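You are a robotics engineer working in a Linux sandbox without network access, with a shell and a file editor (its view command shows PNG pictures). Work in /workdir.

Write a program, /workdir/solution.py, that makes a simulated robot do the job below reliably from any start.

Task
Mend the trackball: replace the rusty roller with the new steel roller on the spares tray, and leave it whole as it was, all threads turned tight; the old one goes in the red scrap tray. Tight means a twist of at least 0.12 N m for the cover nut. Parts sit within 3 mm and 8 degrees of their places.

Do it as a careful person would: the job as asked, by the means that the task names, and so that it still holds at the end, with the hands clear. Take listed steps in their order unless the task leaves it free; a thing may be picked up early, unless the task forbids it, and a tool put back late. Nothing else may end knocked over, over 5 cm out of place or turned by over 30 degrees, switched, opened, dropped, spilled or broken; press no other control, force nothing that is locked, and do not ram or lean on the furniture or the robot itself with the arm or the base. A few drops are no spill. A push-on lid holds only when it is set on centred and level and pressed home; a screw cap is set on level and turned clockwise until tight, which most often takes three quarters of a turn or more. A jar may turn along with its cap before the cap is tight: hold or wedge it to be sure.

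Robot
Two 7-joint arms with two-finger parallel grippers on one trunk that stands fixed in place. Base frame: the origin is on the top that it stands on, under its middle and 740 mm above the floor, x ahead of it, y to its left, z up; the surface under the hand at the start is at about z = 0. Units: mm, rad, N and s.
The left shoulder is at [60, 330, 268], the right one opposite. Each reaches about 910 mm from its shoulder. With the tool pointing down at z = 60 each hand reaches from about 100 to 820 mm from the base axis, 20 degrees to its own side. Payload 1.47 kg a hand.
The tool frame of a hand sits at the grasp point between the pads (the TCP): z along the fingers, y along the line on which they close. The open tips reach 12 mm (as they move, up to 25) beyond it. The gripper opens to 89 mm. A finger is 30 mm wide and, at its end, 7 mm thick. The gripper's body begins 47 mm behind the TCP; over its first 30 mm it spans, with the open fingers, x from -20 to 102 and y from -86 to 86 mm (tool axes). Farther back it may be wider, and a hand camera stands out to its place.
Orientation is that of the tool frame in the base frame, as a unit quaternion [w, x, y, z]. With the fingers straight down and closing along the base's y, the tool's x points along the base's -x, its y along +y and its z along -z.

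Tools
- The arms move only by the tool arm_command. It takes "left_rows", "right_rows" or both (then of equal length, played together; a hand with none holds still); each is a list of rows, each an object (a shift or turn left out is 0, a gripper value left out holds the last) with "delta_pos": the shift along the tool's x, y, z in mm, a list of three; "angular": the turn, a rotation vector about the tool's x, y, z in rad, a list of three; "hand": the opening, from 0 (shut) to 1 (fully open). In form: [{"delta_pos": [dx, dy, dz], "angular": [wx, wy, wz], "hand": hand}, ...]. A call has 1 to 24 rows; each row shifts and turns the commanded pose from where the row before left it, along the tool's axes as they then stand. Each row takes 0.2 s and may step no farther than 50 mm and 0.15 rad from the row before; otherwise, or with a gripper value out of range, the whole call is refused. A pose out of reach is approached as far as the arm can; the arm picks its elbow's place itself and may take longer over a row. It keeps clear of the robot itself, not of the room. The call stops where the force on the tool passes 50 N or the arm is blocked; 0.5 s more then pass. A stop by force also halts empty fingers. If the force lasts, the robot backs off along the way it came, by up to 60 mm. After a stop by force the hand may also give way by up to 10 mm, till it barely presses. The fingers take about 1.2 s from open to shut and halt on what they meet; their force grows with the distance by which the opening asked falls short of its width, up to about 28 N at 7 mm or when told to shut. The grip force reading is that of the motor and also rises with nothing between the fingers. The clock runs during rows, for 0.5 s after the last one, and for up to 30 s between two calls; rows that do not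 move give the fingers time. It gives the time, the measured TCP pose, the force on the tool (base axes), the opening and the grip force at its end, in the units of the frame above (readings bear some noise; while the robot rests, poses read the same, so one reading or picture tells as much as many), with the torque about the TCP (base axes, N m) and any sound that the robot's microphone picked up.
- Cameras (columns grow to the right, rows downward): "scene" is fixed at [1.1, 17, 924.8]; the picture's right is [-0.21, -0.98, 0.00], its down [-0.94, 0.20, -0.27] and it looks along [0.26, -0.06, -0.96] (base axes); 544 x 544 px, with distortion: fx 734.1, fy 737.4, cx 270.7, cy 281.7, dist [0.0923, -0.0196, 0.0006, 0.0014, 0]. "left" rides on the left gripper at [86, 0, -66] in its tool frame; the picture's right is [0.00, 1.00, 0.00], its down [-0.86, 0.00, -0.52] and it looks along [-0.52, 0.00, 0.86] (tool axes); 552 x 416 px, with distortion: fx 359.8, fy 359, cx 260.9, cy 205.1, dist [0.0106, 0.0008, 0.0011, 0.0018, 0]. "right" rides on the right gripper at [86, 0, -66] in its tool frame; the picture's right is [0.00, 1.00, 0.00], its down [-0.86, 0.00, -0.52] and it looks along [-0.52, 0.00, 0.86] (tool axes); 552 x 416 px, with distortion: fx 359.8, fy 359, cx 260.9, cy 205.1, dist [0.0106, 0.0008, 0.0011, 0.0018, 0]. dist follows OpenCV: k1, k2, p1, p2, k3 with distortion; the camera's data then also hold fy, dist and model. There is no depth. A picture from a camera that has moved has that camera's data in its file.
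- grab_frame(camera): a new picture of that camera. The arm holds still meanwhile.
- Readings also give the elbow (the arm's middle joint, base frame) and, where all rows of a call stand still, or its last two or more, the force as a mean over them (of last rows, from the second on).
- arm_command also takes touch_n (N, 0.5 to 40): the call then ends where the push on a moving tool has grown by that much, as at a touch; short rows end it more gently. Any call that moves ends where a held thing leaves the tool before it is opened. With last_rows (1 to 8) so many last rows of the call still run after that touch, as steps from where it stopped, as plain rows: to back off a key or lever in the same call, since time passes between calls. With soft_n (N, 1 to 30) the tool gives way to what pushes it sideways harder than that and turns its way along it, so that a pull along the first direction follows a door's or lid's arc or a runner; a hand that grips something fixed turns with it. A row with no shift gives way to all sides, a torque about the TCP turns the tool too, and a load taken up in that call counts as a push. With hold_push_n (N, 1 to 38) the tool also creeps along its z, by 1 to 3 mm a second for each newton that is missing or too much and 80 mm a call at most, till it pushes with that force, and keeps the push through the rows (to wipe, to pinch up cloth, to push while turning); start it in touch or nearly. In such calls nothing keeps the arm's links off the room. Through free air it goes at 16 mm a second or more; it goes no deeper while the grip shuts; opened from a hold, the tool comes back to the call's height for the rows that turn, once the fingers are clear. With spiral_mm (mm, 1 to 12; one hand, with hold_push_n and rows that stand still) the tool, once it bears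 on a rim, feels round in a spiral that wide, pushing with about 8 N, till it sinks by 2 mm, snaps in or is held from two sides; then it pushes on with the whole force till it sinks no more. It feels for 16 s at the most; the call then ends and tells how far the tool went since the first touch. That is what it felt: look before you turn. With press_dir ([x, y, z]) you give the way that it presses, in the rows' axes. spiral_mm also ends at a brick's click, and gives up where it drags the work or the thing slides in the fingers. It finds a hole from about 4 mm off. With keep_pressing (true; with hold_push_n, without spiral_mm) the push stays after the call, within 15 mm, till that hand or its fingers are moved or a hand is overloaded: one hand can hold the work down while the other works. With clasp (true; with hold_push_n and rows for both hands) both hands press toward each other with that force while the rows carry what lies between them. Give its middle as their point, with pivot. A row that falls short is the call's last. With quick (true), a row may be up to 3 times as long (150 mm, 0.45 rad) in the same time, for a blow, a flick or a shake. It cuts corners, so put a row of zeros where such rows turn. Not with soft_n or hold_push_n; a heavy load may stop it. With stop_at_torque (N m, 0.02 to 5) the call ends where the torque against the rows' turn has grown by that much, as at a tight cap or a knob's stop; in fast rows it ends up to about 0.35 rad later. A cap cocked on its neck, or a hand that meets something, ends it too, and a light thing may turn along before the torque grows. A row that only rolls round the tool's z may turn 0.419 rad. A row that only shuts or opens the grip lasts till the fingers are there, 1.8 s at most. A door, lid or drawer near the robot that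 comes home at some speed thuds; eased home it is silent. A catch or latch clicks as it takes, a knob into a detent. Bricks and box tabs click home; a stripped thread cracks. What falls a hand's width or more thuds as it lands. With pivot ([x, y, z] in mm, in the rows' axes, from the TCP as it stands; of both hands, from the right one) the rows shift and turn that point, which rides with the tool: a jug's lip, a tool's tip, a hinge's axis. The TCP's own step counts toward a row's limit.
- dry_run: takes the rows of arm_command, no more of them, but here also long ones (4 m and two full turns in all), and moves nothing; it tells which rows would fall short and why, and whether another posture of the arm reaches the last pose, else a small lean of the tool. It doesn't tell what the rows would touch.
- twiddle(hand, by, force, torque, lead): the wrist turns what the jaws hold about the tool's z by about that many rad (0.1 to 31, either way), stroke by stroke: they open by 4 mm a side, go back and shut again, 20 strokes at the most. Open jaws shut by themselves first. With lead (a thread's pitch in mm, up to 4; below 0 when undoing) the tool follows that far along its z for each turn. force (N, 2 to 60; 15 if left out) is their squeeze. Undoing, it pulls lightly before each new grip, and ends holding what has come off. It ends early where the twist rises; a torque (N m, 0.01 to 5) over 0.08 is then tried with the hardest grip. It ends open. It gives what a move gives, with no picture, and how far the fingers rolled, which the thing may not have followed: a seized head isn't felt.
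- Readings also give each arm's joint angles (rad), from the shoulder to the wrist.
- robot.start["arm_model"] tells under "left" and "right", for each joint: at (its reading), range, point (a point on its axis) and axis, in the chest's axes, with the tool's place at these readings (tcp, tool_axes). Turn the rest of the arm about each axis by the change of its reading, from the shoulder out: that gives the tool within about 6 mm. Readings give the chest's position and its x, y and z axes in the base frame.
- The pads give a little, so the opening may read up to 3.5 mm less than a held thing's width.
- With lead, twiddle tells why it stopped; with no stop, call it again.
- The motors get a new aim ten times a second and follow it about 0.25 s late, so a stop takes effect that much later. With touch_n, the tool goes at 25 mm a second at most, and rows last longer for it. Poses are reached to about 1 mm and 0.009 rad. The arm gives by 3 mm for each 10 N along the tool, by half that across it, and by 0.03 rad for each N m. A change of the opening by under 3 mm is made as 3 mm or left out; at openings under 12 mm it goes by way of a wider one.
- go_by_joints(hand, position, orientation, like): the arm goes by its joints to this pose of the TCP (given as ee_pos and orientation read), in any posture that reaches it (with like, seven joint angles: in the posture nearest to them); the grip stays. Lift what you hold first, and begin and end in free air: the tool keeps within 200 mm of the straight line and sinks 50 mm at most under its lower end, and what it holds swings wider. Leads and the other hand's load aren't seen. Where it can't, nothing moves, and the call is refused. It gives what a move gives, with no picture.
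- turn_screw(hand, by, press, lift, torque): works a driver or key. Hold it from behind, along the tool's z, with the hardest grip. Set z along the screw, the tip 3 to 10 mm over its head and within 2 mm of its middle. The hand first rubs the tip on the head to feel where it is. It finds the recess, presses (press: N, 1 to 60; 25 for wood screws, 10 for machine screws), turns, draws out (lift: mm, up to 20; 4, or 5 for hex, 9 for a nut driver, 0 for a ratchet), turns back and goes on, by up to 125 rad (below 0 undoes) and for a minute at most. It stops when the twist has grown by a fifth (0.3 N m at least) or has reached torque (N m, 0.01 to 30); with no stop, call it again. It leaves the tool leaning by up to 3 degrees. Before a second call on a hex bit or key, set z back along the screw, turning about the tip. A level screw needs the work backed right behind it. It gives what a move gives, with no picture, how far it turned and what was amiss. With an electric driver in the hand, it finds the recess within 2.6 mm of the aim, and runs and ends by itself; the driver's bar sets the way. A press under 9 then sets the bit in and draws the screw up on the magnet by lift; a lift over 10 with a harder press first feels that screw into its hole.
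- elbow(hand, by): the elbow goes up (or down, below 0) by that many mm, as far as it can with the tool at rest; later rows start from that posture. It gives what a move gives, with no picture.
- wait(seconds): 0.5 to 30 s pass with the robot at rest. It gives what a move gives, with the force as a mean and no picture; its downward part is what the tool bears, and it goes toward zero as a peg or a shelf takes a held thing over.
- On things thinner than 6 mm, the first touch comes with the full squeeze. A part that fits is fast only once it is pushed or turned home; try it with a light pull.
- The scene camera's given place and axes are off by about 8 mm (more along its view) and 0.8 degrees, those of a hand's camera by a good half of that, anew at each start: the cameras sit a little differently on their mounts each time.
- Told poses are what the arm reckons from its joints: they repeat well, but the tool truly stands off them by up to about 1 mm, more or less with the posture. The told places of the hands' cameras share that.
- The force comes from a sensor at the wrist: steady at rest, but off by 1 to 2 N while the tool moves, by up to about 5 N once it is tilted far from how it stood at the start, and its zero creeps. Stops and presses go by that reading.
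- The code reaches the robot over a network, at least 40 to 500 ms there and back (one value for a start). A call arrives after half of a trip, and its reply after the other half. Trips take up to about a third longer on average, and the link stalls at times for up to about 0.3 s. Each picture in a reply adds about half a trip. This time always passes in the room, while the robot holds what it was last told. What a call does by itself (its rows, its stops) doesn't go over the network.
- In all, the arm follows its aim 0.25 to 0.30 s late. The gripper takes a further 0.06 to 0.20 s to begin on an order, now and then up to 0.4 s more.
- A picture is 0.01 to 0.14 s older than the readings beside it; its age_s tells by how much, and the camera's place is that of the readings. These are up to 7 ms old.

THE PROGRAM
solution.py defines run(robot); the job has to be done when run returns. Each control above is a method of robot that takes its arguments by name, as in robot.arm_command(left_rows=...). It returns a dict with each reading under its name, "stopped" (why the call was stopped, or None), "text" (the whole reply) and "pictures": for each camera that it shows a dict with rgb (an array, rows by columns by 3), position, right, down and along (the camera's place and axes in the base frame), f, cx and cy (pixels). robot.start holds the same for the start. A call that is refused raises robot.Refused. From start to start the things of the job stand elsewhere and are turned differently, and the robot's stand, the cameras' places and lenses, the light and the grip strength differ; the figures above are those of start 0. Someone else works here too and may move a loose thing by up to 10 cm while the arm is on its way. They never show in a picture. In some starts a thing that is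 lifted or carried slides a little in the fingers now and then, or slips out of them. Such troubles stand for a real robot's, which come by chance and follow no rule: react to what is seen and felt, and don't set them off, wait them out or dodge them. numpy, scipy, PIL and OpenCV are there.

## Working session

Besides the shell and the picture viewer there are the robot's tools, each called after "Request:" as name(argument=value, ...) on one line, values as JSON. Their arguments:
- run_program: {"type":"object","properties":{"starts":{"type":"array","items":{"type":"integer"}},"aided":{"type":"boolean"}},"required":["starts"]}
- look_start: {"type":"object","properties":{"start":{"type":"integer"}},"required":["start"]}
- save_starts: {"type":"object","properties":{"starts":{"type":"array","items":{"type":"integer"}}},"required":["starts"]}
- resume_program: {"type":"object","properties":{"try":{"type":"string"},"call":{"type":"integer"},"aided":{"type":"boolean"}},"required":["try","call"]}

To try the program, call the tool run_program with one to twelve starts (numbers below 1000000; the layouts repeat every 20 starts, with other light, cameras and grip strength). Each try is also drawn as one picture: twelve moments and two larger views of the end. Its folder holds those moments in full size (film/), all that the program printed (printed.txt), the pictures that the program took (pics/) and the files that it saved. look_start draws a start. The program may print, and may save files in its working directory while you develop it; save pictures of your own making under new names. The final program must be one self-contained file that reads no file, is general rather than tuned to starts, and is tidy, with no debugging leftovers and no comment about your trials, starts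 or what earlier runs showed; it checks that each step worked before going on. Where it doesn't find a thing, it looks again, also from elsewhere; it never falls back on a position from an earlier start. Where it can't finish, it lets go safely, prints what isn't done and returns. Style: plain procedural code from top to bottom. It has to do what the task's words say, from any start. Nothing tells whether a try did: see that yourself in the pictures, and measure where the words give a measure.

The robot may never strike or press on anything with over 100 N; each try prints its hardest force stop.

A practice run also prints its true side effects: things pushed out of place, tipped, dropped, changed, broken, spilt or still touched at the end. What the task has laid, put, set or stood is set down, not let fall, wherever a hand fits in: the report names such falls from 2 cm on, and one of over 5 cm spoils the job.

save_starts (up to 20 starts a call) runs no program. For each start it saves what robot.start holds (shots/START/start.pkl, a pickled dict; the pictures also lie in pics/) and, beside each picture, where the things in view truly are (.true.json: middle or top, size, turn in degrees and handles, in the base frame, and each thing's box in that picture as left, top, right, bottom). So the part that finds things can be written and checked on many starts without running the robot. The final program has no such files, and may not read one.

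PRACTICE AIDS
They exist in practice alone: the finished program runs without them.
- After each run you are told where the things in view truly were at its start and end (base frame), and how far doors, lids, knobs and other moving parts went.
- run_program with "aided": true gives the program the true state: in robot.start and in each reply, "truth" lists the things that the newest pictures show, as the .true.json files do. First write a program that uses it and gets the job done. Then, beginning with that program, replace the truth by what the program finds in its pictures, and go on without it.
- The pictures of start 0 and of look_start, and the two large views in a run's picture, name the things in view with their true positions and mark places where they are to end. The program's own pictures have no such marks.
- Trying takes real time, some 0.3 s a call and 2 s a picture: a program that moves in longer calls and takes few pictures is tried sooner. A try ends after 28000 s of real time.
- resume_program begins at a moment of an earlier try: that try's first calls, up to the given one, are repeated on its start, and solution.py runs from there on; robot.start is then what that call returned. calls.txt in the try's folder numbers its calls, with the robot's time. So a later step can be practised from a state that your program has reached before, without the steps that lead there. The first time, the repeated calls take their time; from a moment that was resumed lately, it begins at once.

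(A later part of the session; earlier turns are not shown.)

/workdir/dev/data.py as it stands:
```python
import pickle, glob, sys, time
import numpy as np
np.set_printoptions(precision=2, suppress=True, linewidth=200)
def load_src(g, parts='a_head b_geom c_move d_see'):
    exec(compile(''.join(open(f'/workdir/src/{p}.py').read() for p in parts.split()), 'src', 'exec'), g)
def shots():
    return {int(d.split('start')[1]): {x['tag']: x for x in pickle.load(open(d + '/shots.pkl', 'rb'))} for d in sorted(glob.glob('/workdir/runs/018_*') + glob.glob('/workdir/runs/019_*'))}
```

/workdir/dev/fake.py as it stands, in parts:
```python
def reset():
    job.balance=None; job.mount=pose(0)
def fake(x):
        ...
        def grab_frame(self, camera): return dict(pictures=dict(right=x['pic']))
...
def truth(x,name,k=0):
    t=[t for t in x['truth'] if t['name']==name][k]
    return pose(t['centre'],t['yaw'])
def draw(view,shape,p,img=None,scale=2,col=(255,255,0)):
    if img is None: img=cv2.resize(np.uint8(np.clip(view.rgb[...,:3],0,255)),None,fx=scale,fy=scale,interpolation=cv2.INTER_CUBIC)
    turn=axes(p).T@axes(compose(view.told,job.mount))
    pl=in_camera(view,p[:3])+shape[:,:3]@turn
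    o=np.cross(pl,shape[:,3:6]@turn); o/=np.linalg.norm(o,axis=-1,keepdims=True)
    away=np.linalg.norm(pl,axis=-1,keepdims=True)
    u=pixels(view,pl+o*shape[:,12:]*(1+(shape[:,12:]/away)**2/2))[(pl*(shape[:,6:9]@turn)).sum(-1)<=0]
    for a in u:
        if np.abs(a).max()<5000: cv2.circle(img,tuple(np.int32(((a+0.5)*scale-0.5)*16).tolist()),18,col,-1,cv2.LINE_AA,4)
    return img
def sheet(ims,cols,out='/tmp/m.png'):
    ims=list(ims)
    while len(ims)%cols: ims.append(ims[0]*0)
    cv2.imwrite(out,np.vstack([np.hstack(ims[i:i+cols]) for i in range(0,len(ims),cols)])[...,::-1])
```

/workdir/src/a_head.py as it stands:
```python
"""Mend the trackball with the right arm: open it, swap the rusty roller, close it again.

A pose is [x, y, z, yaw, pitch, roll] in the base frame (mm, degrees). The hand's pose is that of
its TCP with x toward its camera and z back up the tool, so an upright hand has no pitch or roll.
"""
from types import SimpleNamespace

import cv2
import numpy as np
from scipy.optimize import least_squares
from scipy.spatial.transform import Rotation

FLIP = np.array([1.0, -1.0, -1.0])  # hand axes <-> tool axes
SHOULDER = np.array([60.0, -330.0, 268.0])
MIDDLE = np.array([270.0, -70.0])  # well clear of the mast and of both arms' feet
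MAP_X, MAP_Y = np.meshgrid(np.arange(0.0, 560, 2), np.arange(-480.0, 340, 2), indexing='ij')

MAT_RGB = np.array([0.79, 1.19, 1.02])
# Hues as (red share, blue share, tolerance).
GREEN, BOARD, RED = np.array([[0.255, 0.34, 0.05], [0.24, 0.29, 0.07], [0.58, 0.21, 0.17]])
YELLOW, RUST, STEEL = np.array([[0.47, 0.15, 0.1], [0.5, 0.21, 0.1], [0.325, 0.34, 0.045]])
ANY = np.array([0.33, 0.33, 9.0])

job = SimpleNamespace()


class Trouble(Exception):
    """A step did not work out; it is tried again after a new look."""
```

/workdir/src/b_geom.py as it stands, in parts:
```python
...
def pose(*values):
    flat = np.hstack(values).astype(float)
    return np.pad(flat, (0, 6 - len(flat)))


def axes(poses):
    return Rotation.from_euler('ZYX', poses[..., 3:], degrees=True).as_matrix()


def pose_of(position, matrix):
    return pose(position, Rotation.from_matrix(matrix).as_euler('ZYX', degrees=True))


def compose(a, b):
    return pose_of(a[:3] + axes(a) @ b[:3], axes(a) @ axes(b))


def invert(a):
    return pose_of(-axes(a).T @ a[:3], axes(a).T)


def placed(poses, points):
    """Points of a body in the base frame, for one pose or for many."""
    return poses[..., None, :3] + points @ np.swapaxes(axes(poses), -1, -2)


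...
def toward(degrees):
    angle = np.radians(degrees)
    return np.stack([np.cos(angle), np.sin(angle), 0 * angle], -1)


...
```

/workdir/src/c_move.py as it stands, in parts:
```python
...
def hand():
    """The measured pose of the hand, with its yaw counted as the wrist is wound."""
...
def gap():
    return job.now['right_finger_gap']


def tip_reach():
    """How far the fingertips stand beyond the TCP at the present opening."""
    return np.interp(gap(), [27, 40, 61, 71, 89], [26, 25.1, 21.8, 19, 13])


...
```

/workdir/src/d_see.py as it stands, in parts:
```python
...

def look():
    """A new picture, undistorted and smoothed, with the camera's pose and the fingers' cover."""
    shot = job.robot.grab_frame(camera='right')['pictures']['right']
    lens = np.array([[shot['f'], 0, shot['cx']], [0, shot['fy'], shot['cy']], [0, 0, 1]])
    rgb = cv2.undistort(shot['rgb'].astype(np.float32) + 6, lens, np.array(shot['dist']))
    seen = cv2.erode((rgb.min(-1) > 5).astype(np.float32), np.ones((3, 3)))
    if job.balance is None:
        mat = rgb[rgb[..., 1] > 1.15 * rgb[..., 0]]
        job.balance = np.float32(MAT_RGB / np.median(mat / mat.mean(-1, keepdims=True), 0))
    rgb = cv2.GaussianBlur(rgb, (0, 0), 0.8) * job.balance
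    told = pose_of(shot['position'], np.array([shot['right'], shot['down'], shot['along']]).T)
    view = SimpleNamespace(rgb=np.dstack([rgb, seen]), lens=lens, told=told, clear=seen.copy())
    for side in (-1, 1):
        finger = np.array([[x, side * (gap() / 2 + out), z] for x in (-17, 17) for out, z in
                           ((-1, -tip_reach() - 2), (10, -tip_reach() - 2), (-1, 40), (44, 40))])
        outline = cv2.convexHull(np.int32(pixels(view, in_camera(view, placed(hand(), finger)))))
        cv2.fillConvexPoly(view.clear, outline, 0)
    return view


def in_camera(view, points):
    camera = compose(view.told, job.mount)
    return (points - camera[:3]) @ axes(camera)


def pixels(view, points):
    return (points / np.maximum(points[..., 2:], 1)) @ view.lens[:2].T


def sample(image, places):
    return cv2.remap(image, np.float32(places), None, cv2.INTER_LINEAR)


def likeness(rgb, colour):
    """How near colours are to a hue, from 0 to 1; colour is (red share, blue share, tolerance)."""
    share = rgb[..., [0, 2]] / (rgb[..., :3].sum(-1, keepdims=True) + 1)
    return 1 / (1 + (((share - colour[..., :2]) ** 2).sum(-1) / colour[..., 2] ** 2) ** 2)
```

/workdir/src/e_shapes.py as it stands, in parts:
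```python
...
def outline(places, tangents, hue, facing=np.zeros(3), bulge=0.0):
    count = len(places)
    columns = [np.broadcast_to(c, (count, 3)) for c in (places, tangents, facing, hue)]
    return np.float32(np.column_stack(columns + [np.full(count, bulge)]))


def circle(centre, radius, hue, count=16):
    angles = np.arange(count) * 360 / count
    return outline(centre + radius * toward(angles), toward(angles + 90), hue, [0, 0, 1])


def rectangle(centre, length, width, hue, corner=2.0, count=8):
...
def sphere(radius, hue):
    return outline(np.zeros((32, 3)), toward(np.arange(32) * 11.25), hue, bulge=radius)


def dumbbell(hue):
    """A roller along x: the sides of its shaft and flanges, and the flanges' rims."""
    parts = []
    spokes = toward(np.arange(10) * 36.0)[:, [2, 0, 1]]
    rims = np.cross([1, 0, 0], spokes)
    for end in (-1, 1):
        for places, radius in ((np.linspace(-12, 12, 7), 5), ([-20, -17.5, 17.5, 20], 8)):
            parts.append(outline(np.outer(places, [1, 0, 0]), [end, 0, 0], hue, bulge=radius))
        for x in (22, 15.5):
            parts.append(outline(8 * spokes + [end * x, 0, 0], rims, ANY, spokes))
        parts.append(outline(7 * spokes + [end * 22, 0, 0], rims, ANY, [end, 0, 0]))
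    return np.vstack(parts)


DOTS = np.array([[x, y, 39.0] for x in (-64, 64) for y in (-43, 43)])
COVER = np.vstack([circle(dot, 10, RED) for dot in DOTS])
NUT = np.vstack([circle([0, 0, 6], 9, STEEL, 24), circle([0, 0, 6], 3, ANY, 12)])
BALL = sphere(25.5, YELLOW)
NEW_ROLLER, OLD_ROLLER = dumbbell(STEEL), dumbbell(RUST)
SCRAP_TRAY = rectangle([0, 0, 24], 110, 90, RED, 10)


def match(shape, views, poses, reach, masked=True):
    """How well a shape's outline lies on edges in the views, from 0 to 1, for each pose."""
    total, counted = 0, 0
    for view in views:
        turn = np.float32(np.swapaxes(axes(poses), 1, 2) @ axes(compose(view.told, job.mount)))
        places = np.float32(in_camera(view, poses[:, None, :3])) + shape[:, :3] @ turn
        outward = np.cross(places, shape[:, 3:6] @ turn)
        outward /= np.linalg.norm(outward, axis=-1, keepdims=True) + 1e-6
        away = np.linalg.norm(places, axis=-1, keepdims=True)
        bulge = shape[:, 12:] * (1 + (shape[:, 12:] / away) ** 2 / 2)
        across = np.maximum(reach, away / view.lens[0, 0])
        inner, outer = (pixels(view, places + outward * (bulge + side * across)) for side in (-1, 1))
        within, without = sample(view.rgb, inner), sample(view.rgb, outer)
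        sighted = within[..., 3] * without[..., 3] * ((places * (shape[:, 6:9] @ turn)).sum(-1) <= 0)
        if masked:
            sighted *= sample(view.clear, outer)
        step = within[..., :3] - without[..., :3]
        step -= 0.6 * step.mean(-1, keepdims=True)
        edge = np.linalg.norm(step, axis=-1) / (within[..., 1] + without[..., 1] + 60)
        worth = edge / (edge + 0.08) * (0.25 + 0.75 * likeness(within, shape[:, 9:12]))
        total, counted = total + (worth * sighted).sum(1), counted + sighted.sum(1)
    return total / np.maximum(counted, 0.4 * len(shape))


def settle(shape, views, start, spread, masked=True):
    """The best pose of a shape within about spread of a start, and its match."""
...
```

```bash
cd /workdir && python - <<'E'
s=open('src/d_see.py').read()
i=s.index('def look'); j=s.index('def pixels')
s=s[:i]+'''def look():
    """A new picture, undistorted and smoothed, with where it was taken and what the fingers hide."""
    shot = job.robot.grab_frame(camera='right')['pictures']['right']
    lens = np.array([[shot['f'], 0, shot['cx']], [0, shot['fy'], shot['cy']], [0, 0, 1]])
    turn = np.array([shot['right'], shot['down'], shot['along']]).T
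    rgb = cv2.undistort(shot['rgb'].astype(np.float32) + 6, lens, np.array(shot['dist']))
    seen = cv2.erode((rgb.min(-1) > 5).astype(np.float32), np.ones((3, 3)))
    if job.mount is None:
        mat = rgb[rgb[..., 1] > 1.15 * rgb[..., 0]]
        job.balance = np.float32(MAT_RGB / np.median(mat / mat.mean(-1, keepdims=True), 0))
        job.mount = pose((shot['position'] - hand()[:3]) @ turn)
    view = SimpleNamespace(rgb=np.dstack([cv2.GaussianBlur(rgb, (0, 0), 0.8) * job.balance, seen]),
                           lens=lens, anchor=pose_of(hand()[:3], turn), clear=seen.copy())
    for side in (-1, 1):
        finger = np.array([[x, side * (gap() / 2 + out), z] for x in (-16, 16) for out, z in
                           ((0, -tip_reach()), (9, -tip_reach()), (0, 40), (26, 40))])
        corners = np.int32(pixels(view, in_camera(view, placed(hand(), finger))))
        cv2.fillConvexPoly(view.clear, cv2.convexHull(corners), 0)
    return view


def camera(view):
    return compose(view.anchor, job.mount)


def in_camera(view, points):
    return (points - camera(view)[:3]) @ axes(camera(view))


'''+s[j:]
open('src/d_see.py','w').write(s)
s=open('src/e_shapes.py').read()
s=s.replace('axes(compose(view.told, job.mount))','axes(camera(view))')
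open('src/e_shapes.py','w').write(s)
s=open('dev/fake.py').read()
s=s.replace('axes(compose(view.told,job.mount))','axes(camera(view))').replace('job.mount=pose(0)','job.mount=None')
s+='''
def calib(views, start):
    seen=[]
    for v in views:
        p,q=settle(COVER,[v],start,[8,8,6,4,1,1]); p,q=settle(COVER,[v],p,[1,1,1,.5,.5,.5])
        u=pixels(v,in_camera(v,placed(p,DOTS)))
        ok=sample(v.clear,u[None])[0]>0.99
        if q>0.6 and ok.sum()>=3: seen.append((v,u,ok))
    def res(x):
        job.mount=x[:6]
        return np.concatenate([(pixels(v,in_camera(v,placed(pose(x[6:9],x[9]),DOTS)))-u)[ok].ravel() for v,u,ok in seen]+[[x[8]]])
    f=least_squares(res,np.r_[job.mount,start[:4]],loss='soft_l1',f_scale=0.5)
    job.mount=f.x[:6]
    return pose(f.x[6:]), np.sqrt((f.fun**2).mean())
def old(name):
    return pickle.load(open('/workdir/runs/'+name+'.pkl','rb'))
def ortho(v,frame,z,xr=(-100,100),yr=(-75,75),k=4):
    X,Y=np.meshgrid(np.arange(xr[0],xr[1],1/k),np.arange(yr[1],yr[0],-1/k))
    P=placed(frame,np.stack([X,Y,0*X+z],-1).reshape(-1,3)).reshape(X.shape+(3,))
    return np.uint8(np.clip(sample(v.rgb,pixels(v,in_camera(v,P)))[...,:3],0,255))
'''
open('dev/fake.py','w').write(s)
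E
cat > /tmp/t8.py <<'E'
import sys; sys.path.insert(0,'/workdir/dev')
from data import *
load_src(globals(),'a_head b_geom c_move d_see e_shapes')
exec(open('/workdir/dev/fake.py').read())
reset()
X=[old(f'009_start0/cal{k}') for k in range(5)]
V=[fake(x) for x in X]; T=truth(X[0],'trackball cover'); T[2]=0
c,rms=calib(V,T); print(T,c,rms,job.mount)
for k in (0,1):
    n=pose(placed(c,np.array([[68*(2*k-1),0,44.]]))[0]); p,q=settle(NUT,V,n,[2,2,2]); print('nut',compose(invert(c),p)[:3],q)
p,q=settle(BALL,V,pose(c[:2],41),[2,2,2]); print('ball',compose(invert(c),p)[:3],q)
X=[old(f'009_start0/in{k}') for k in range(4)]; V=[fake(x) for x in X]
T=truth(X[0],'trackball case'); T[2]=0; print(T)
from scipy.optimize import minimize
def rim(l,w,z): return rectangle([0,0,z],l,w,ANY,12,14)
best=[]
for l,w in ((170,120),(164,114)):
    p,q=settle(rim(l,w,34),V,T,[1,1,1,1]); print(l,w,p,q)
p,q=settle(np.vstack([rim(170,120,34),rim(164,114,34)]),V,T,[2,2,1,1]); print(p,q); case=p; case[2]=0
for t in (2,2.5,3,3.5,4): print(t,settle(np.vstack([rim(170,120,34),rim(170-2*t,120-2*t,34)]),V,case,[.5,.5,1,.5]))
sheet([ortho(v,case,z) for v in (V[0],V[2]) for z in (6,22)],2)
pickle.dump((job.mount,job.balance,case),open('dev/cal0.pkl','wb'))
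for name in ('rusty roller',): print(compose(invert(case),truth(X[0],name)))
print([ (t['name'],t['centre'],t['yaw']) for t in X[0]['truth']])
E
python /tmp/t8.py
```

```text
[ 248.  -97.    0. -106.    0.    0.] [ 248.4   -97.44    0.   -147.56    0.      0.  ] 0.3017520036096308 [ 57.04 -22.22 -88.78  37.36 -20.04  -6.8 ]
nut [-68.1   -0.02  43.84] 0.6438212
nut [67.76  0.07 43.91] 0.68818694
ball [ 0.26 -0.32 40.85] 0.32515377
[ 248.  -98.    0. -106.    0.    0.]
170 120 [ 247.38  -99.06    0.89 -105.21   -0.     -0.  ] 0.19161485
164 114 [ 248.02  -97.58   -1.19 -106.34    0.      0.  ] 0.19422695
[ 247.97  -97.68   -0.6  -105.3     0.      0.  ] 0.17731358
2 (array([ 248.02,  -97.6 ,   -1.07, -104.62,    0.  ,    0.  ]), np.float32(0.17683819))
2.5 (array([ 247.77,  -97.71,   -0.83, -104.88,    0.  ,    0.  ]), np.float32(0.18065771))
3 (array([ 247.88,  -97.48,   -0.5 , -105.25,    0.  ,    0.  ]), np.float32(0.17884819))
3.5 (array([ 247.97,  -97.6 ,   -0.28, -105.3 ,    0.  ,    0.  ]), np.float32(0.18069133))
4 (array([ 248.  ,  -97.73,   -0.09, -105.36,    0.  ,    0.  ]), np.float32(0.17563275))
[ 0.29 22.91 22.   -0.7  -0.   -0.  ]Traceback (most recent call last):
  File "/tmp/t8.py", line 24, in <module>
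    print([ (t['name'],t['centre'],t['yaw']) for t in X[0]['truth']])
                       ~^^^^^^^^^^
KeyError: 'centre'
```

View /tmp/m.png

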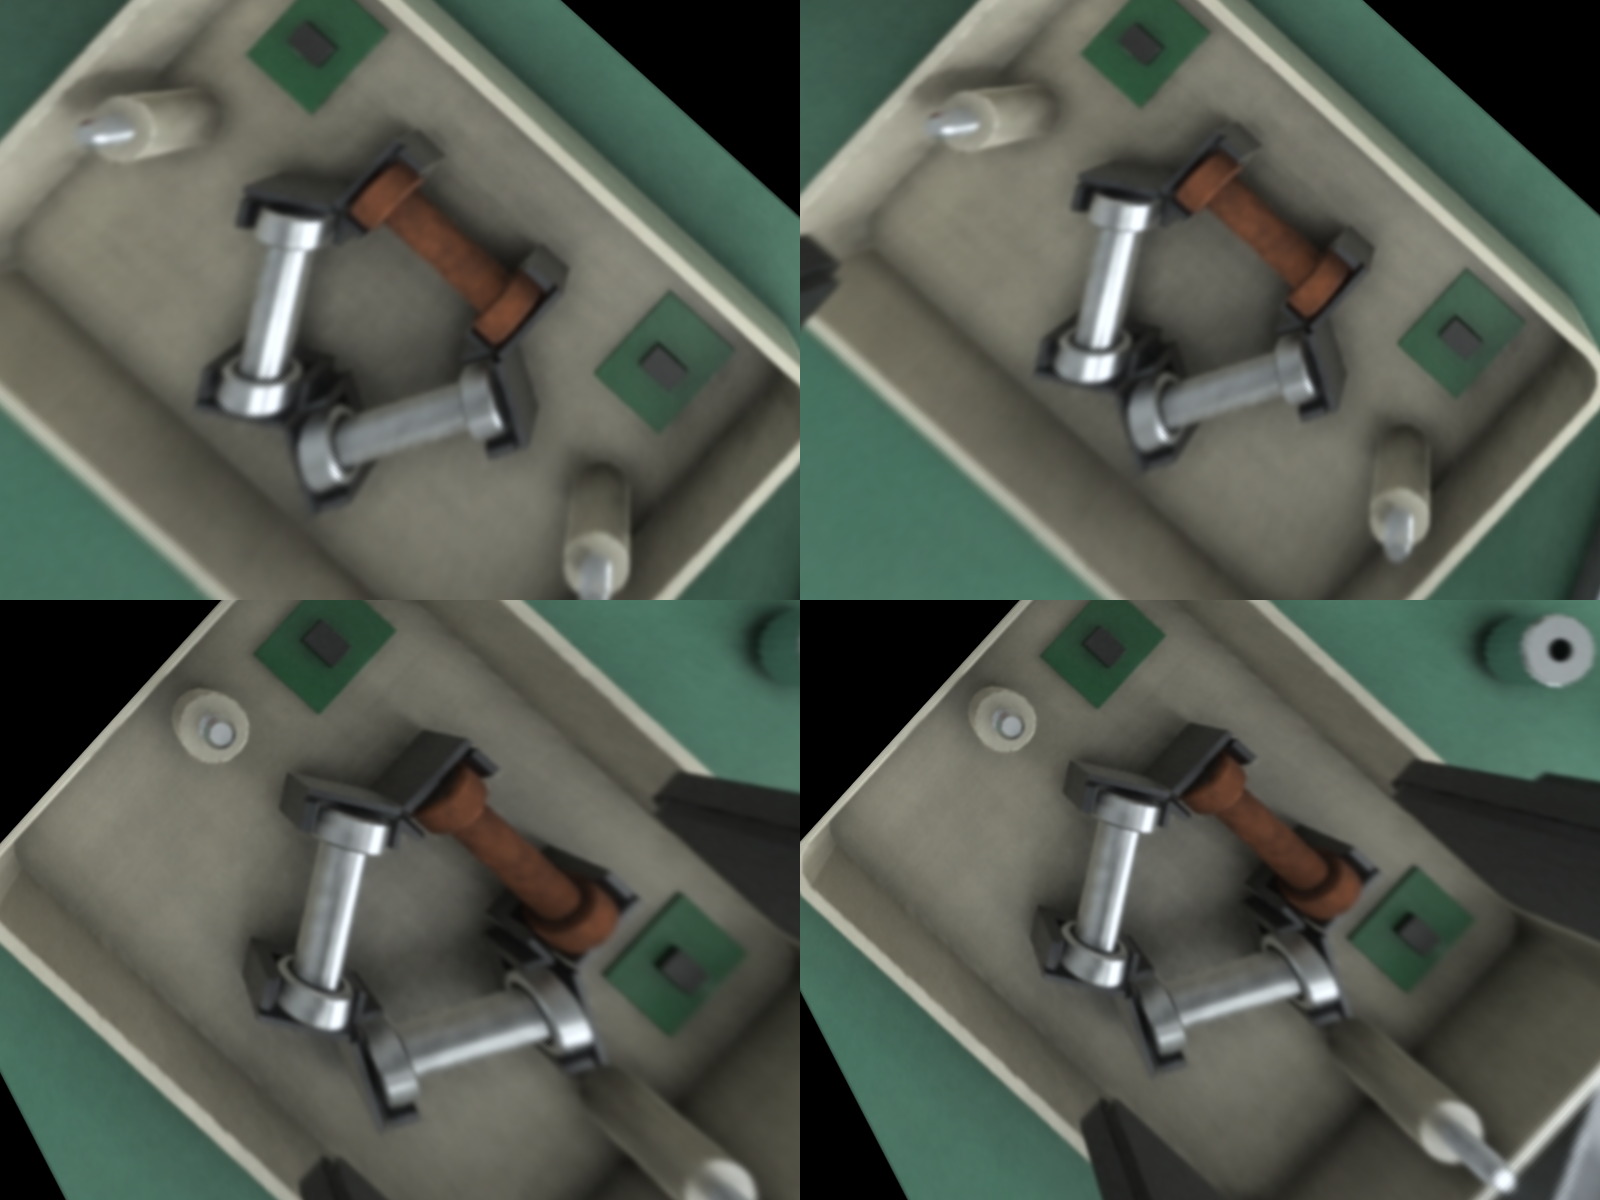

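```bash
cd /workdir && python - <<'E'
s=open('dev/fake.py').read()
s=s.replace("    def res(x):\n        job.mount=x[:6]","    m0=job.mount.copy()\n    def res(x):\n        job.mount=x[:6]").replace("+[[x[8]]])","+[[x[8]],(x[:6]-m0)*[.03,.03,.03,.3,.3,.3]])")
open('dev/fake.py','w').write(s)
E
sed -i '$d' /tmp/t8.py; python /tmp/t8.py
```

```text
[ 248.  -97.    0. -106.    0.    0.] [ 248.3   -97.04   -0.01 -106.04    0.      0.  ] 0.31516084910237135 [ -0.56 -40.36 -99.78   0.18  -0.01   0.1 ]
nut [-68.14  -0.05  43.85] 0.6402536
nut [67.74  0.05 44.  ] 0.68749917
ball [ 0.08 -0.23 40.97] 0.32363638
[ 248.  -98.    0. -106.    0.    0.]
170 120 [ 247.96  -97.73    0.01 -106.33   -0.     -0.  ] 0.6880099
164 114 [ 247.89  -97.7    -0.32 -106.37    0.     -0.  ] 0.61510134
[ 247.94  -97.71   -0.13 -106.36   -0.     -0.  ] 0.6476411
2 (array([ 247.81,  -96.79,    0.34, -106.35,   -0.  ,    0.  ]), np.float32(0.5646029))
2.5 (array([ 247.71,  -97.84,   -0.48, -106.39,    0.  ,    0.  ]), np.float32(0.6243302))
3 (array([ 247.93,  -97.71,   -0.14, -106.36,   -0.  ,   -0.  ]), np.float32(0.6476413))
3.5 (array([ 248.15,  -97.57,    0.19, -106.32,   -0.  ,   -0.  ]), np.float32(0.638048))
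4 (array([ 248.12,  -97.78,    0.46, -106.25,    0.  ,   -0.  ]), np.float32(0.58008486))
[-0.18 22.94 22.    0.36  0.    0.  ]
```

View /tmp/m.png

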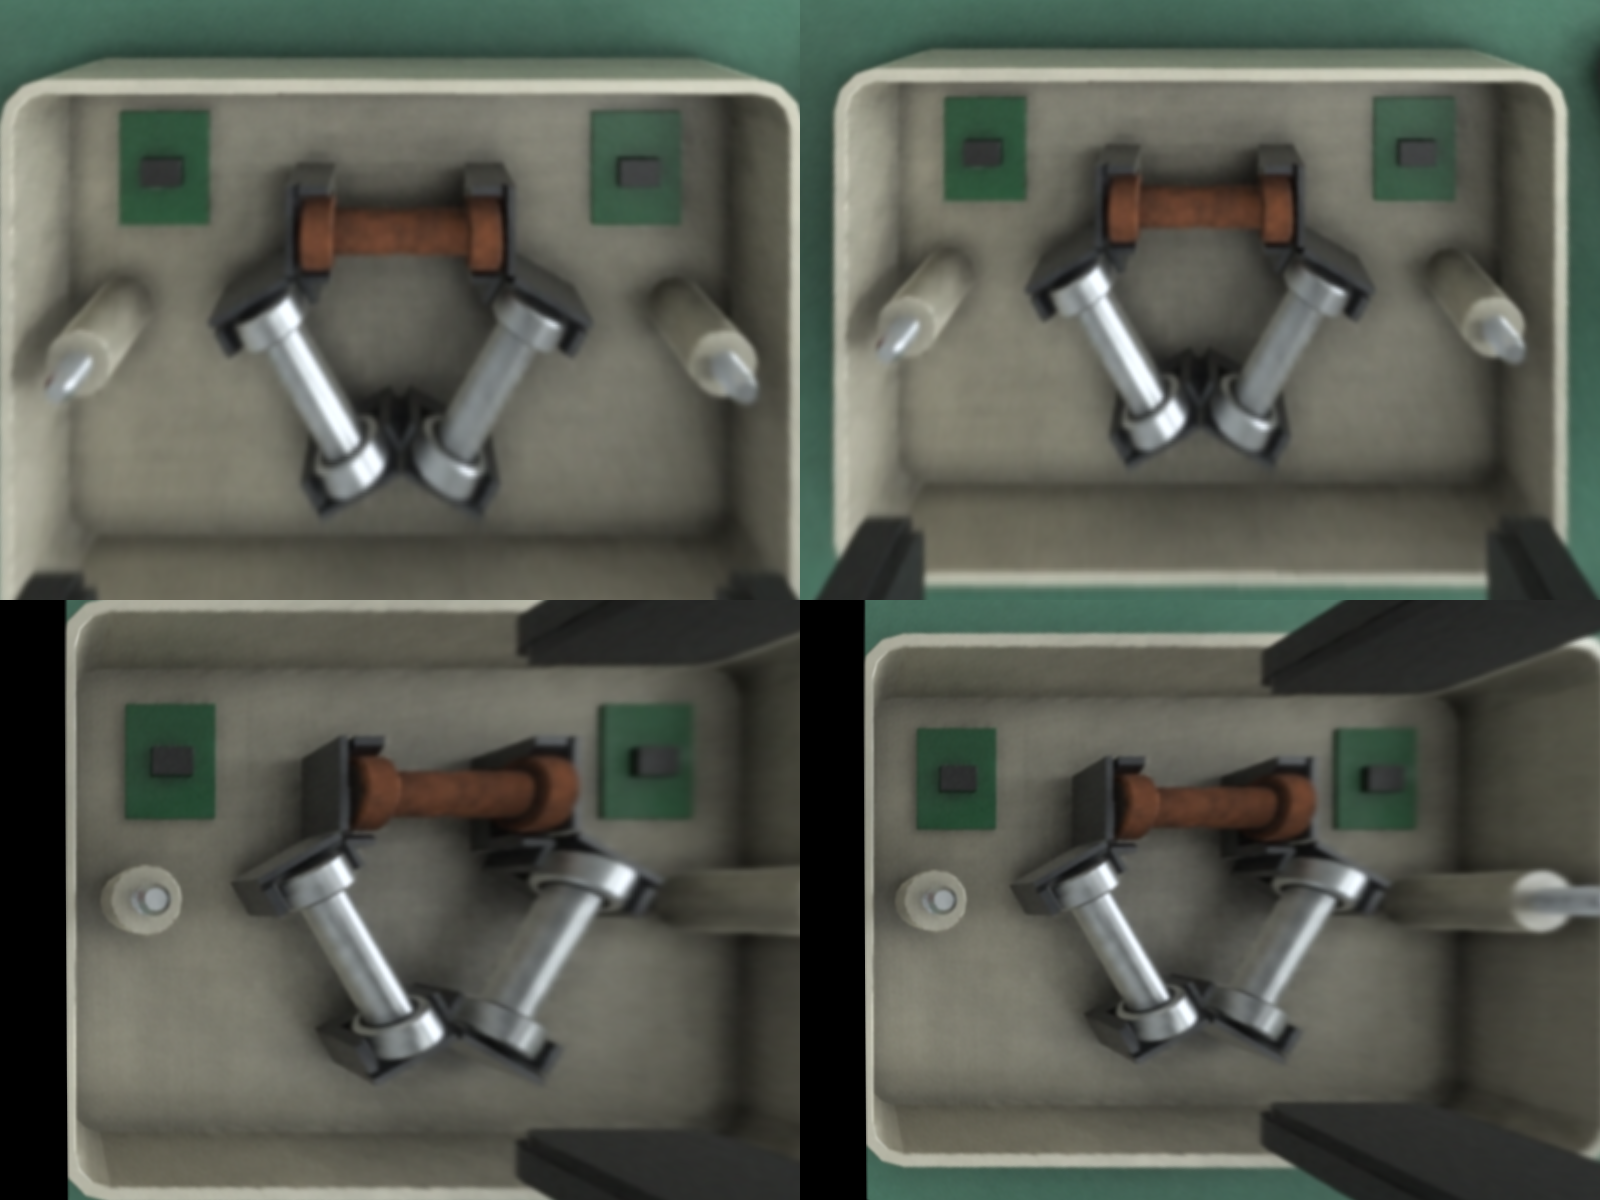

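```bash
cd /workdir && cat > /tmp/t9.py <<'E'
import sys; sys.path.insert(0,'/workdir/dev')
from data import *
load_src(globals(),'a_head b_geom c_move d_see e_shapes')
exec(open('/workdir/dev/fake.py').read())
job.mount,job.balance,case=pickle.load(open('dev/cal0.pkl','rb'))
X=[old(f'009_start0/in{k}') for k in range(4)]; V=[fake(x) for x in X]
for sx in (-1,1):
    for l,w in ((22,28),(21,27),(23,29)):
        p,q=settle(rectangle([0,0,0],l,w,BOARD),V,compose(case,pose(58*sx,34,5)),[1.5,1.5,1.5,.01]); print('pcb',l,w,compose(invert(case),p)[:4],q)
    for r in (2,2.25,2.5,3):
        p,q=settle(circle([0,0,0],r,ANY),V,compose(case,pose(68*sx,0,44)),[1,1,1]); print('stud',r,compose(invert(case),p)[:3],q)
def db(hue,L=22,fl=15.5,R=8,r=5,e=7):
    parts = []
    spokes = toward(np.arange(10) * 36.0)[:, [2, 0, 1]]
    rims = np.cross([1, 0, 0], spokes)
    for end in (-1, 1):
        for places, radius in ((np.linspace(-12, 12, 7), r), ([-20, -17.5, 17.5, 20], R)):
            parts.append(outline(np.outer(places, [1, 0, 0]), [end, 0, 0], hue, bulge=radius))
        for x in (L, fl):
            parts.append(outline(R * spokes + [end * x, 0, 0], rims, ANY, spokes))
        parts.append(outline(e * spokes + [end * 22, 0, 0], rims, ANY, [end, 0, 0]))
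    return np.vstack(parts)
ims=[]
for k,hue in ((0,RUST),(120,STEEL),(240,STEEL)):
    s=compose(case,compose(pose(0,0,0,k),pose(0,23,22)))
    p,q=settle(db(hue),V,s,[1.5,1.5,1.5,2,1]); print('roller',k,compose(invert(s),p),q)
    for v in V[:3]: print('    single',compose(invert(s),settle(db(hue),[v],s,[1.5,1.5,0,2,0])[0]))
# colours
def hue(v,P):
    c=sample(v.rgb,pixels(v,in_camera(v,placed(case,np.array(P,float))))[None])[0,:,:3]; return (c/c.sum(-1,keepdims=True))[:,[0,2]].ravel()
for v in V: print('pcb',hue(v,[[58,44,5],[-58,44,5]]),'rust',hue(v,[[0,23,22],[18,23,22]]),'floor',hue(v,[[45,-30,3],[0,0,3]]),'rim',hue(v,[[0,58.5,34]]))
# shape of the roller from the close views on the mat
D=shots(); M=pickle.load(open('dev/mounts1.pkl','rb'))
sets=[]
for s in (21,22,24,26,28,30,33,35,38):
    S=D[s]; reset(); W={t:fake(x) for t,x in S.items()}; T=truth(S['c1'],'trackball cover'); T[2]=0
    c,rms=calib([W[t] for t in 'c0 c1 c2 c3 s0 s1 s2'.split()],T)
    T=truth(S['r0'],'steel roller'); vs=[W['r0'],W['r1']]
    p,q=settle(NEW_ROLLER,vs,T,[2,2,1,3,1]); print(s,p-T,q)
    sets.append((job.mount.copy(),vs,p))
def tot(**k):
    t=0
    for m,vs,p in sets: job.mount=m; t+=match(db(STEEL,**k),vs,p[None],0.1)[0]
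    return round(float(t/len(sets)),3)
for n,vals in dict(L=(21,21.25,21.5,21.75,22,22.25),fl=(15,15.5,15.75,16,16.25,16.5),R=(7.5,7.75,8,8.25),r=(4.5,4.75,5,5.25),e=(6,6.5,7,7.25,7.5,8)).items(): print(n,[(x,tot(**{n:x})) for x in vals])
E
python /tmp/t9.py
```

```text
pcb 22 28 [-58.2   33.92   8.64   0.  ] 0.58382773
pcb 21 27 [-58.17  33.93   9.25   0.  ] 0.536777
pcb 23 29 [-58.41  33.83   7.41  -0.  ] 0.4490585
stud 2 [-68.25  -0.21  43.55] 0.41691604
stud 2.25 [-67.89  -0.11  43.99] 0.38231167
stud 2.5 [-67.54  -0.08  42.29] 0.38144267
stud 3 [-67.98  -0.46  41.87] 0.34412995
pcb 22 28 [58.12 34.    8.46  0.  ] 0.42721486
pcb 21 27 [58.17 33.84  9.23 -0.  ] 0.3828575
pcb 23 29 [58.65 33.95  7.98 -0.  ] 0.37074104
stud 2 [67.92 -0.14 43.9 ] 0.5907447
stud 2.25 [68.17 -0.11 43.79] 0.59947085
stud 2.5 [68.05 -0.11 43.81] 0.58262366
stud 3 [67.29  0.6  43.89] 0.5331769
roller 0 [ 0.02  0.25 -0.4  -0.12  0.43 -0.  ] 0.5438702
    single [-0.08  0.24  0.    0.4   0.    0.  ]
    single [ 0.13  0.48  0.    0.16 -0.   -0.  ]
    single [-0.04  0.2   0.    0.01 -0.    0.  ]
roller 120 [-0.11  0.63 -0.74 -0.15  0.21  0.  ] 0.55707556
    single [ 0.21  0.46 -0.   -0.28  0.    0.  ]
    single [ 0.21  0.11  0.   -0.53  0.    0.  ]
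    single [ 0.17  0.92 -0.    0.64 -0.    0.  ]
roller 240 [ 0.37  0.57 -0.94 -0.01 -0.29 -0.  ] 0.52535564
    single [-0.19  0.25  0.    0.21  0.    0.  ]
    single [-0.35  0.26 -0.    0.53 -0.   -0.  ]
    single [ 0.82 -0.15 -0.   -0.43 -0.   -0.  ]
pcb [0.28 0.32 0.26 0.31] rust [0.46 0.23 0.48 0.21] floor [0.34 0.31 0.35 0.31] rim [0.34 0.31]
pcb [0.28 0.32 0.26 0.31] rust [0.46 0.23 0.48 0.22] floor [0.34 0.31 0.34 0.31] rim [0.34 0.31]
pcb [0.27 0.32 0.25 0.32] rust [0.47 0.22 0.46 0.23] floor [0.34 0.31 0.34 0.32] rim [0.34 0.31]
pcb [0.27 0.32 0.25 0.31] rust [0.46 0.23 0.48 0.22] floor [0.34 0.31 0.34 0.32] rim [0.34 0.31]
21 [ 1.49 -0.13 -1.52  0.19  0.05  0.  ] 0.41276196
22 [-0.47 -0.04 -1.4  -0.39 -0.01 -0.  ] 0.4403333
24 [ 0.39  0.06 -1.15  0.25 -0.25  0.  ] 0.530703
26 [-0.18  0.1  -0.21 -0.74 -1.08  0.  ] 0.48620808
28 [-0.01 -0.42 -1.26  0.72  0.42  0.  ] 0.4777839
30 [-0.59 -0.69 -1.66 -0.14  1.07 -0.  ] 0.43007177
33 [ 0.78  0.04 -0.71  1.03  0.49 -0.  ] 0.47005066
35 [ 0.19 -0.02 -1.06 -1.27  0.47 -0.  ] 0.4397043
38 [ 0.38  1.13 -1.39 -1.3  -0.28  0.  ] 0.4206082
L [(21, 0.366), (21.25, 0.377), (21.5, 0.385), (21.75, 0.389), (22, 0.389), (22.25, 0.385)]
fl [(15, 0.386), (15.5, 0.389), (15.75, 0.383), (16, 0.374), (16.25, 0.363), (16.5, 0.351)]
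R [(7.5, 0.41), (7.75, 0.402), (8, 0.389), (8.25, 0.374)]
r [(4.5, 0.405), (4.75, 0.401), (5, 0.389), (5.25, 0.371)]
e [(6, 0.399), (6.5, 0.395), (7, 0.389), (7.25, 0.386), (7.5, 0.382), (8, 0.375)]
```

```bash
cd /workdir && cat > /tmp/t10.py <<'E'
import sys; sys.path.insert(0,'/workdir/dev')
from data import *
load_src(globals(),'a_head b_geom c_move d_see e_shapes')
exec(open('/workdir/dev/fake.py').read())
def db(hue,L=22,fl=15.5,R=8,r=5,e=7,R2=8,n=10):
    parts = []
    spokes = toward(np.arange(n) * 360/n)[:, [2, 0, 1]]
    rims = np.cross([1, 0, 0], spokes)
    for end in (-1, 1):
        for places, radius in ((np.linspace(-12, 12, 7), r), ([-20, -17.5, 17.5, 20], R)):
            parts.append(outline(np.outer(places, [1, 0, 0]), [end, 0, 0], hue, bulge=radius))
        for x in (L, fl):
            parts.append(outline(R2 * spokes + [end * x, 0, 0], rims, ANY, spokes))
        parts.append(outline(e * spokes + [end * 22, 0, 0], rims, ANY, [end, 0, 0]))
    return np.vstack(parts)
D=shots(); sets=[]; CAL={}
for s in D:
    S=D[s]; reset(); W={t:fake(x) for t,x in S.items()}; T=truth(S['c1'],'trackball cover'); T[2]=0
    c,rms=calib([W[t] for t in 'c0 c1 c2 c3 s0 s1 s2'.split()],T); CAL[s]=(job.mount.copy(),job.balance.copy(),c)
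    T=truth(S['r0'],'steel roller'); vs=[W['r0'],W['r1']]
    if T[2]==8: sets.append((job.mount.copy(),vs,T))
pickle.dump(CAL,open('dev/cal.pkl','wb'))
for kw in (dict(),dict(R=7.5,r=4.6,e=6.3),dict(R=7.5,r=4.6,e=6.3,R2=7.6,L=21.7),dict(R=7.3,r=4.3,e=6.3,R2=7.6,L=21.7,n=16),dict(R=7.7,r=4.7,e=6.5,R2=7.8,L=21.5,n=16)):
    sh=db(STEEL,**kw); E=[]; E1=[]
    for m,vs,T in sets:
        job.mount=m; p,q=settle(sh,vs,T,[2,2,2,3,3]); E.append(np.r_[(p-T)[:5],q])
        a,b=[settle(sh,[v],T,[2,2,0,3,0])[0] for v in vs]; E1.append(compose(invert(a),b)[[0,1,3]])
    print(kw,np.mean(E,0),np.std(E,0),'single diff rms',np.sqrt(np.mean(np.square(E1),0)))
ims=[]
for m,vs,T in sets[:8]:
    job.mount=m; p,q=settle(sh,vs,T,[2,2,0,3,0])
    for v in vs:
        u=np.int32(pixels(v,in_camera(v,p[:3]))); ims.append(draw(v,sh,p,scale=3)[u[1]*3-180:u[1]*3+180,u[0]*3-180:u[0]*3+180])
sheet(ims,4)
E
python /tmp/t10.py
```

```text
{} [-0.13 -0.13 -1.33 -0.06  0.06  0.47] [0.66 0.53 0.75 0.8  1.2  0.03] single diff rms [0.41 0.56 1.11]
{'R': 7.5, 'r': 4.6, 'e': 6.3} [-0.07 -0.07 -0.83  0.07  0.03  0.5 ] [0.66 0.51 0.62 0.67 1.17 0.03] single diff rms [0.28 0.45 0.93]
{'R': 7.5, 'r': 4.6, 'e': 6.3, 'R2': 7.6, 'L': 21.7} [-0.05 -0.01 -0.42 -0.   -0.13  0.52] [0.67 0.5  0.62 0.62 1.23 0.03] single diff rms [0.24 0.49 1.01]
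{'R': 7.3, 'r': 4.3, 'e': 6.3, 'R2': 7.6, 'L': 21.7, 'n': 16} [-0.05 -0.08 -0.49  0.08  0.04  0.53] [0.62 0.49 0.64 0.56 1.23 0.03] single diff rms [0.24 0.56 1.  ]
{'R': 7.7, 'r': 4.7, 'e': 6.5, 'R2': 7.8, 'L': 21.5, 'n': 16} [-0.05 -0.04 -0.64 -0.06 -0.06  0.5 ] [0.65 0.53 0.57 0.61 1.37 0.03] single diff rms [0.26 0.39 0.81]
```

View /tmp/m.png

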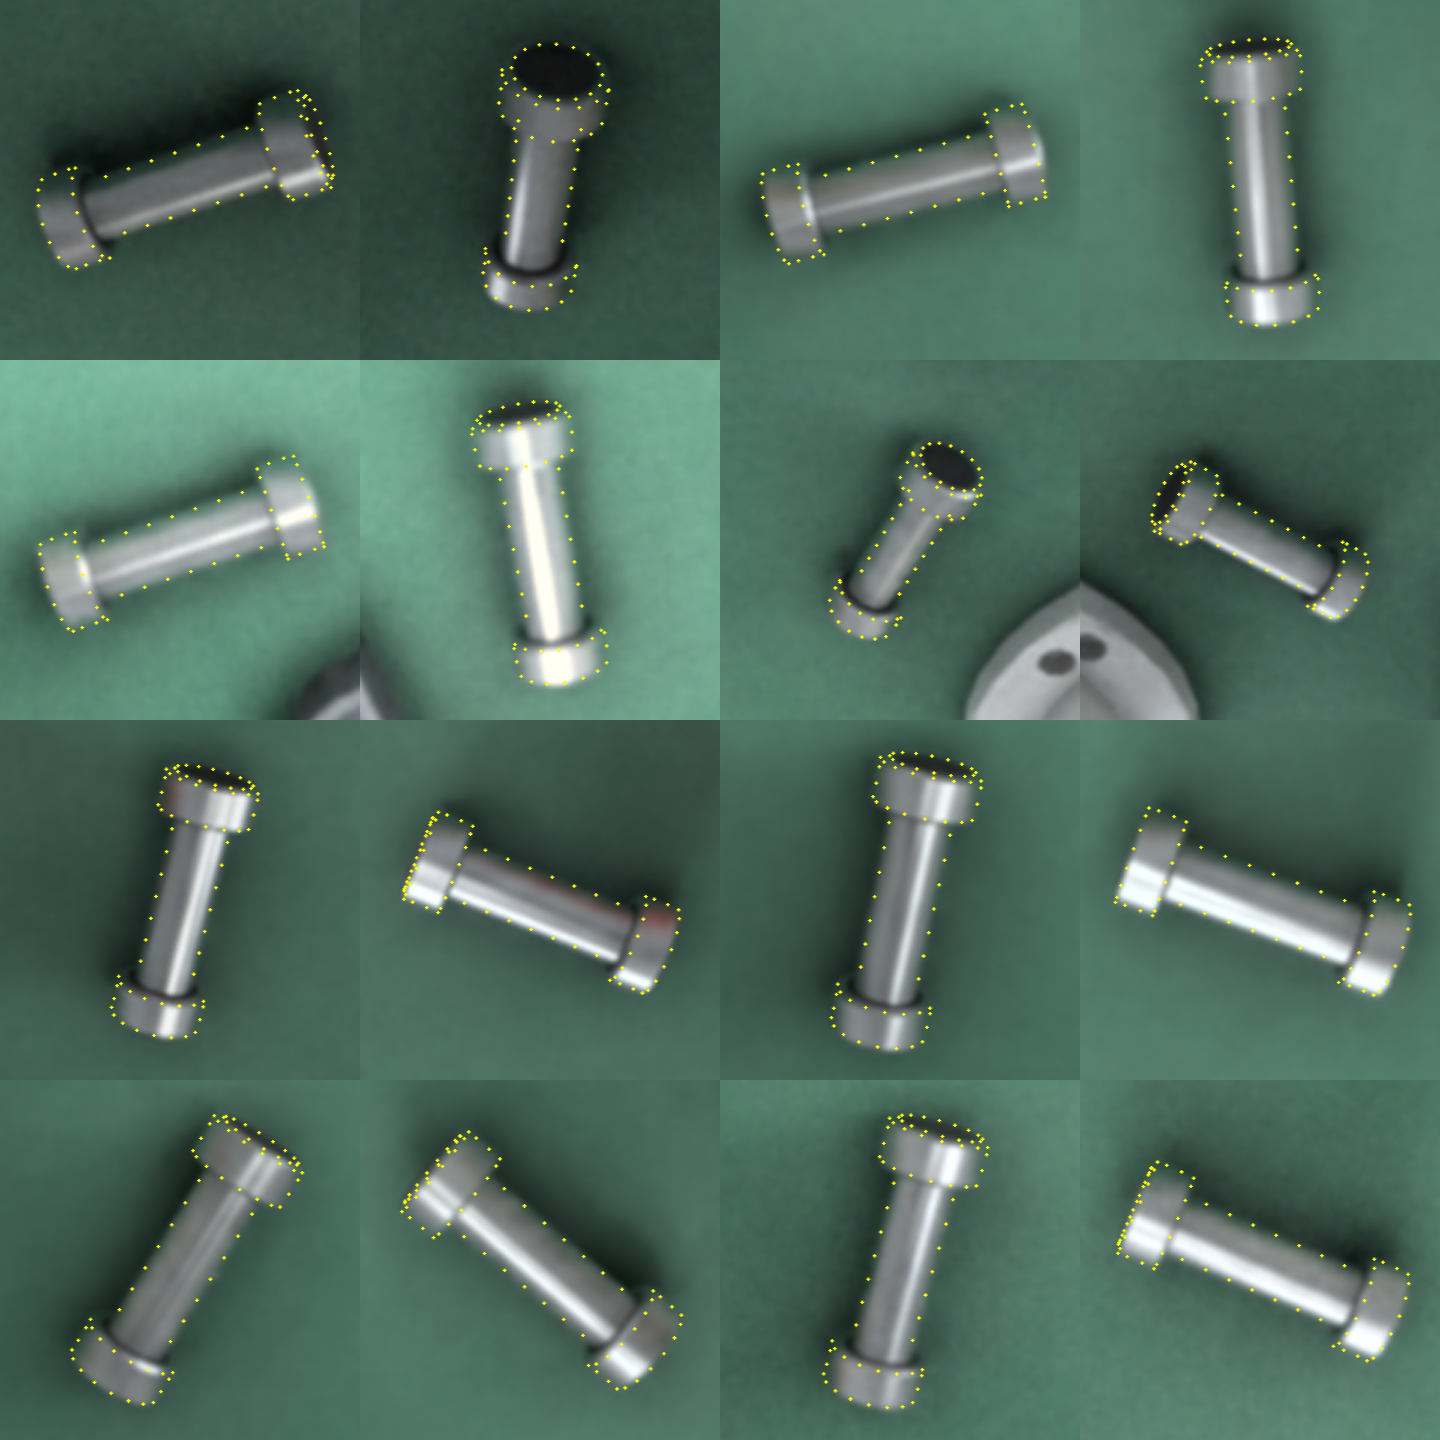

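```bash
cd /workdir && python - <<'E'
s=open('src/e_shapes.py').read()
i=s.index('def dumbbell'); j=s.index('def match')
s=s[:i]+'''def dumbbell(hue):
    """A roller along x: the sides of its shaft and flanges, and the flanges' rims and faces."""
    parts = []
    spokes = toward(np.arange(12) * 30.0)[:, [2, 0, 1]]
    rims = np.cross([1, 0, 0], spokes)
    for end in (-1, 1):
        for places, radius in ((np.linspace(-12, 12, 7), 4.6), ([-20, -17.5, 17.5, 20], 7.6)):
            parts.append(outline(np.outer(places, [1, 0, 0]), [end, 0, 0], hue, bulge=radius))
        for x in (21.6, 15.5):
            parts.append(outline(7.7 * spokes + [end * x, 0, 0], rims, ANY, spokes))
        parts.append(outline(6.4 * spokes + [end * 22, 0, 0], rims, ANY, [end, 0, 0]))
    return np.vstack(parts)


DOTS = np.array([[x, y, 39.0] for x in (-64, 64) for y in (-43, 43)])
COVER = np.vstack([circle(dot, 10, RED) for dot in DOTS])
CASE = np.vstack([rectangle([0, 0, 34], 170, 120, CREAM, 12), rectangle([0, 0, 34], 164, 114, ANY, 12)]
                 + [rectangle([x, 34, 8.5], 22, 28, BOARD, count=5) for x in (-58, 58)])
NUT = np.vstack([circle([0, 0, 6], 9, STEEL, 24), circle([0, 0, 6], 3, ANY, 12)])
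BALL = sphere(25.5, YELLOW)
NEW_ROLLER, OLD_ROLLER = dumbbell(STEEL), dumbbell(RUST)
SCRAP_TRAY = rectangle([0, 0, 24], 110, 90, RED, 10)


'''+s[j:]
open('src/e_shapes.py','w').write(s)
s=open('src/a_head.py').read()
s=s.replace("[0.24, 0.29, 0.07]","[0.26, 0.31, 0.06]").replace("[0.5, 0.21, 0.1]","[0.47, 0.22, 0.09]").replace("ANY = np.array([0.33, 0.33, 9.0])","CREAM, ANY = np.array([[0.34, 0.31, 0.05], [0.33, 0.33, 9.0]])")
open('src/a_head.py','w').write(s)
E
cat > /tmp/t11.py <<'E'
import sys; sys.path.insert(0,'/workdir/dev')
from data import *
load_src(globals(),'a_head b_geom c_move d_see e_shapes')
exec(open('/workdir/dev/fake.py').read())
GROUND=np.dstack([MAP_X,MAP_Y,0*MAP_X])
def chart(views):
    steep=np.zeros(MAP_X.shape); mat=np.zeros(MAP_X.shape); 
    for v in views:
        u=pixels(v,in_camera(v,GROUND)); ray=camera(v)[:3]-GROUND
        s=(sample(v.clear,u)>0.99)*ray[...,2]/np.linalg.norm(ray,axis=-1)
        mat=np.where(s>steep,likeness(sample(v.rgb,u),GREEN),mat); steep=np.maximum(s,steep)
    return mat,steep>0
def leaflet(mat,seen):
    ys=MAP_Y[0]; best=(0,)
    for slant in np.arange(-0.25,0.25,0.01):
        col=np.float32(np.dstack([np.broadcast_to(np.arange(len(ys)),MAP_X.shape),(MAP_X+slant*MAP_Y)/2]))
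        m=sample(np.float32(mat),col); o=sample(np.float32(seen*(1-mat)),col)
        step=(m[:-3]*o[3:]).sum(1)*(MAP_X[:-3,0]>250)
        best=max(best,(step.max(),MAP_X[step.argmax(),0]+2,slant))
    return best
D=shots(); CAL=pickle.load(open('dev/cal.pkl','rb')); ims=[]
for s,S in D.items():
    reset(); V=[fake(S[t]) for t in ('s0','s1','s2')]
    mat,seen=chart(V); L=truth(S['s1'],'leaflet'); a=L[3]+90; e=L[:3]-96.5*toward(a); sl=-np.tan(np.radians(a))
    print(s,np.array(leaflet(mat,seen)),round(e[0]-sl*e[1]),round(sl,2))
    ims.append(np.uint8(np.dstack([mat*255,mat*255,np.where(seen,mat*255,128)])[::-1,::-1]))
sheet(ims,4)
E
python /tmp/t11.py
```

```text
20 [177.83 392.    -0.1 ] 395 -0.11
21 [179.71 462.     0.01] 464 -0.0
22 [183.97 462.     0.09] 470 0.09
23 [176.3  424.     0.02] 418 0.02
24 [181.56 452.     0.07] 460 0.07
25 [181.59 466.     0.02] 464 0.02
26 [178.93 474.     0.09] 470 0.09
27 [175.87 388.    -0.03] 390 -0.02
28 [178.2  450.     0.04] 448 0.03
29 [173.38 472.     0.02] 471 0.03
30 [181.53 470.    -0.04] 467 -0.03
31 [178.96 460.     0.07] 457 0.07
32 [177.97 438.    -0.02] 439 -0.02
33 [177.87 362.     0.05] 366 0.05
34 [180.88 448.     0.04] 444 0.03
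35 [173.58 450.     0.04] 445 0.03
36 [181.58 464.    -0.05] 464 -0.05
37 [181.32 472.     0.01] 477 0.02
38 [176.59 468.    -0.03] 467 -0.03
39 [184.06 446.    -0.05] 451 -0.05
```

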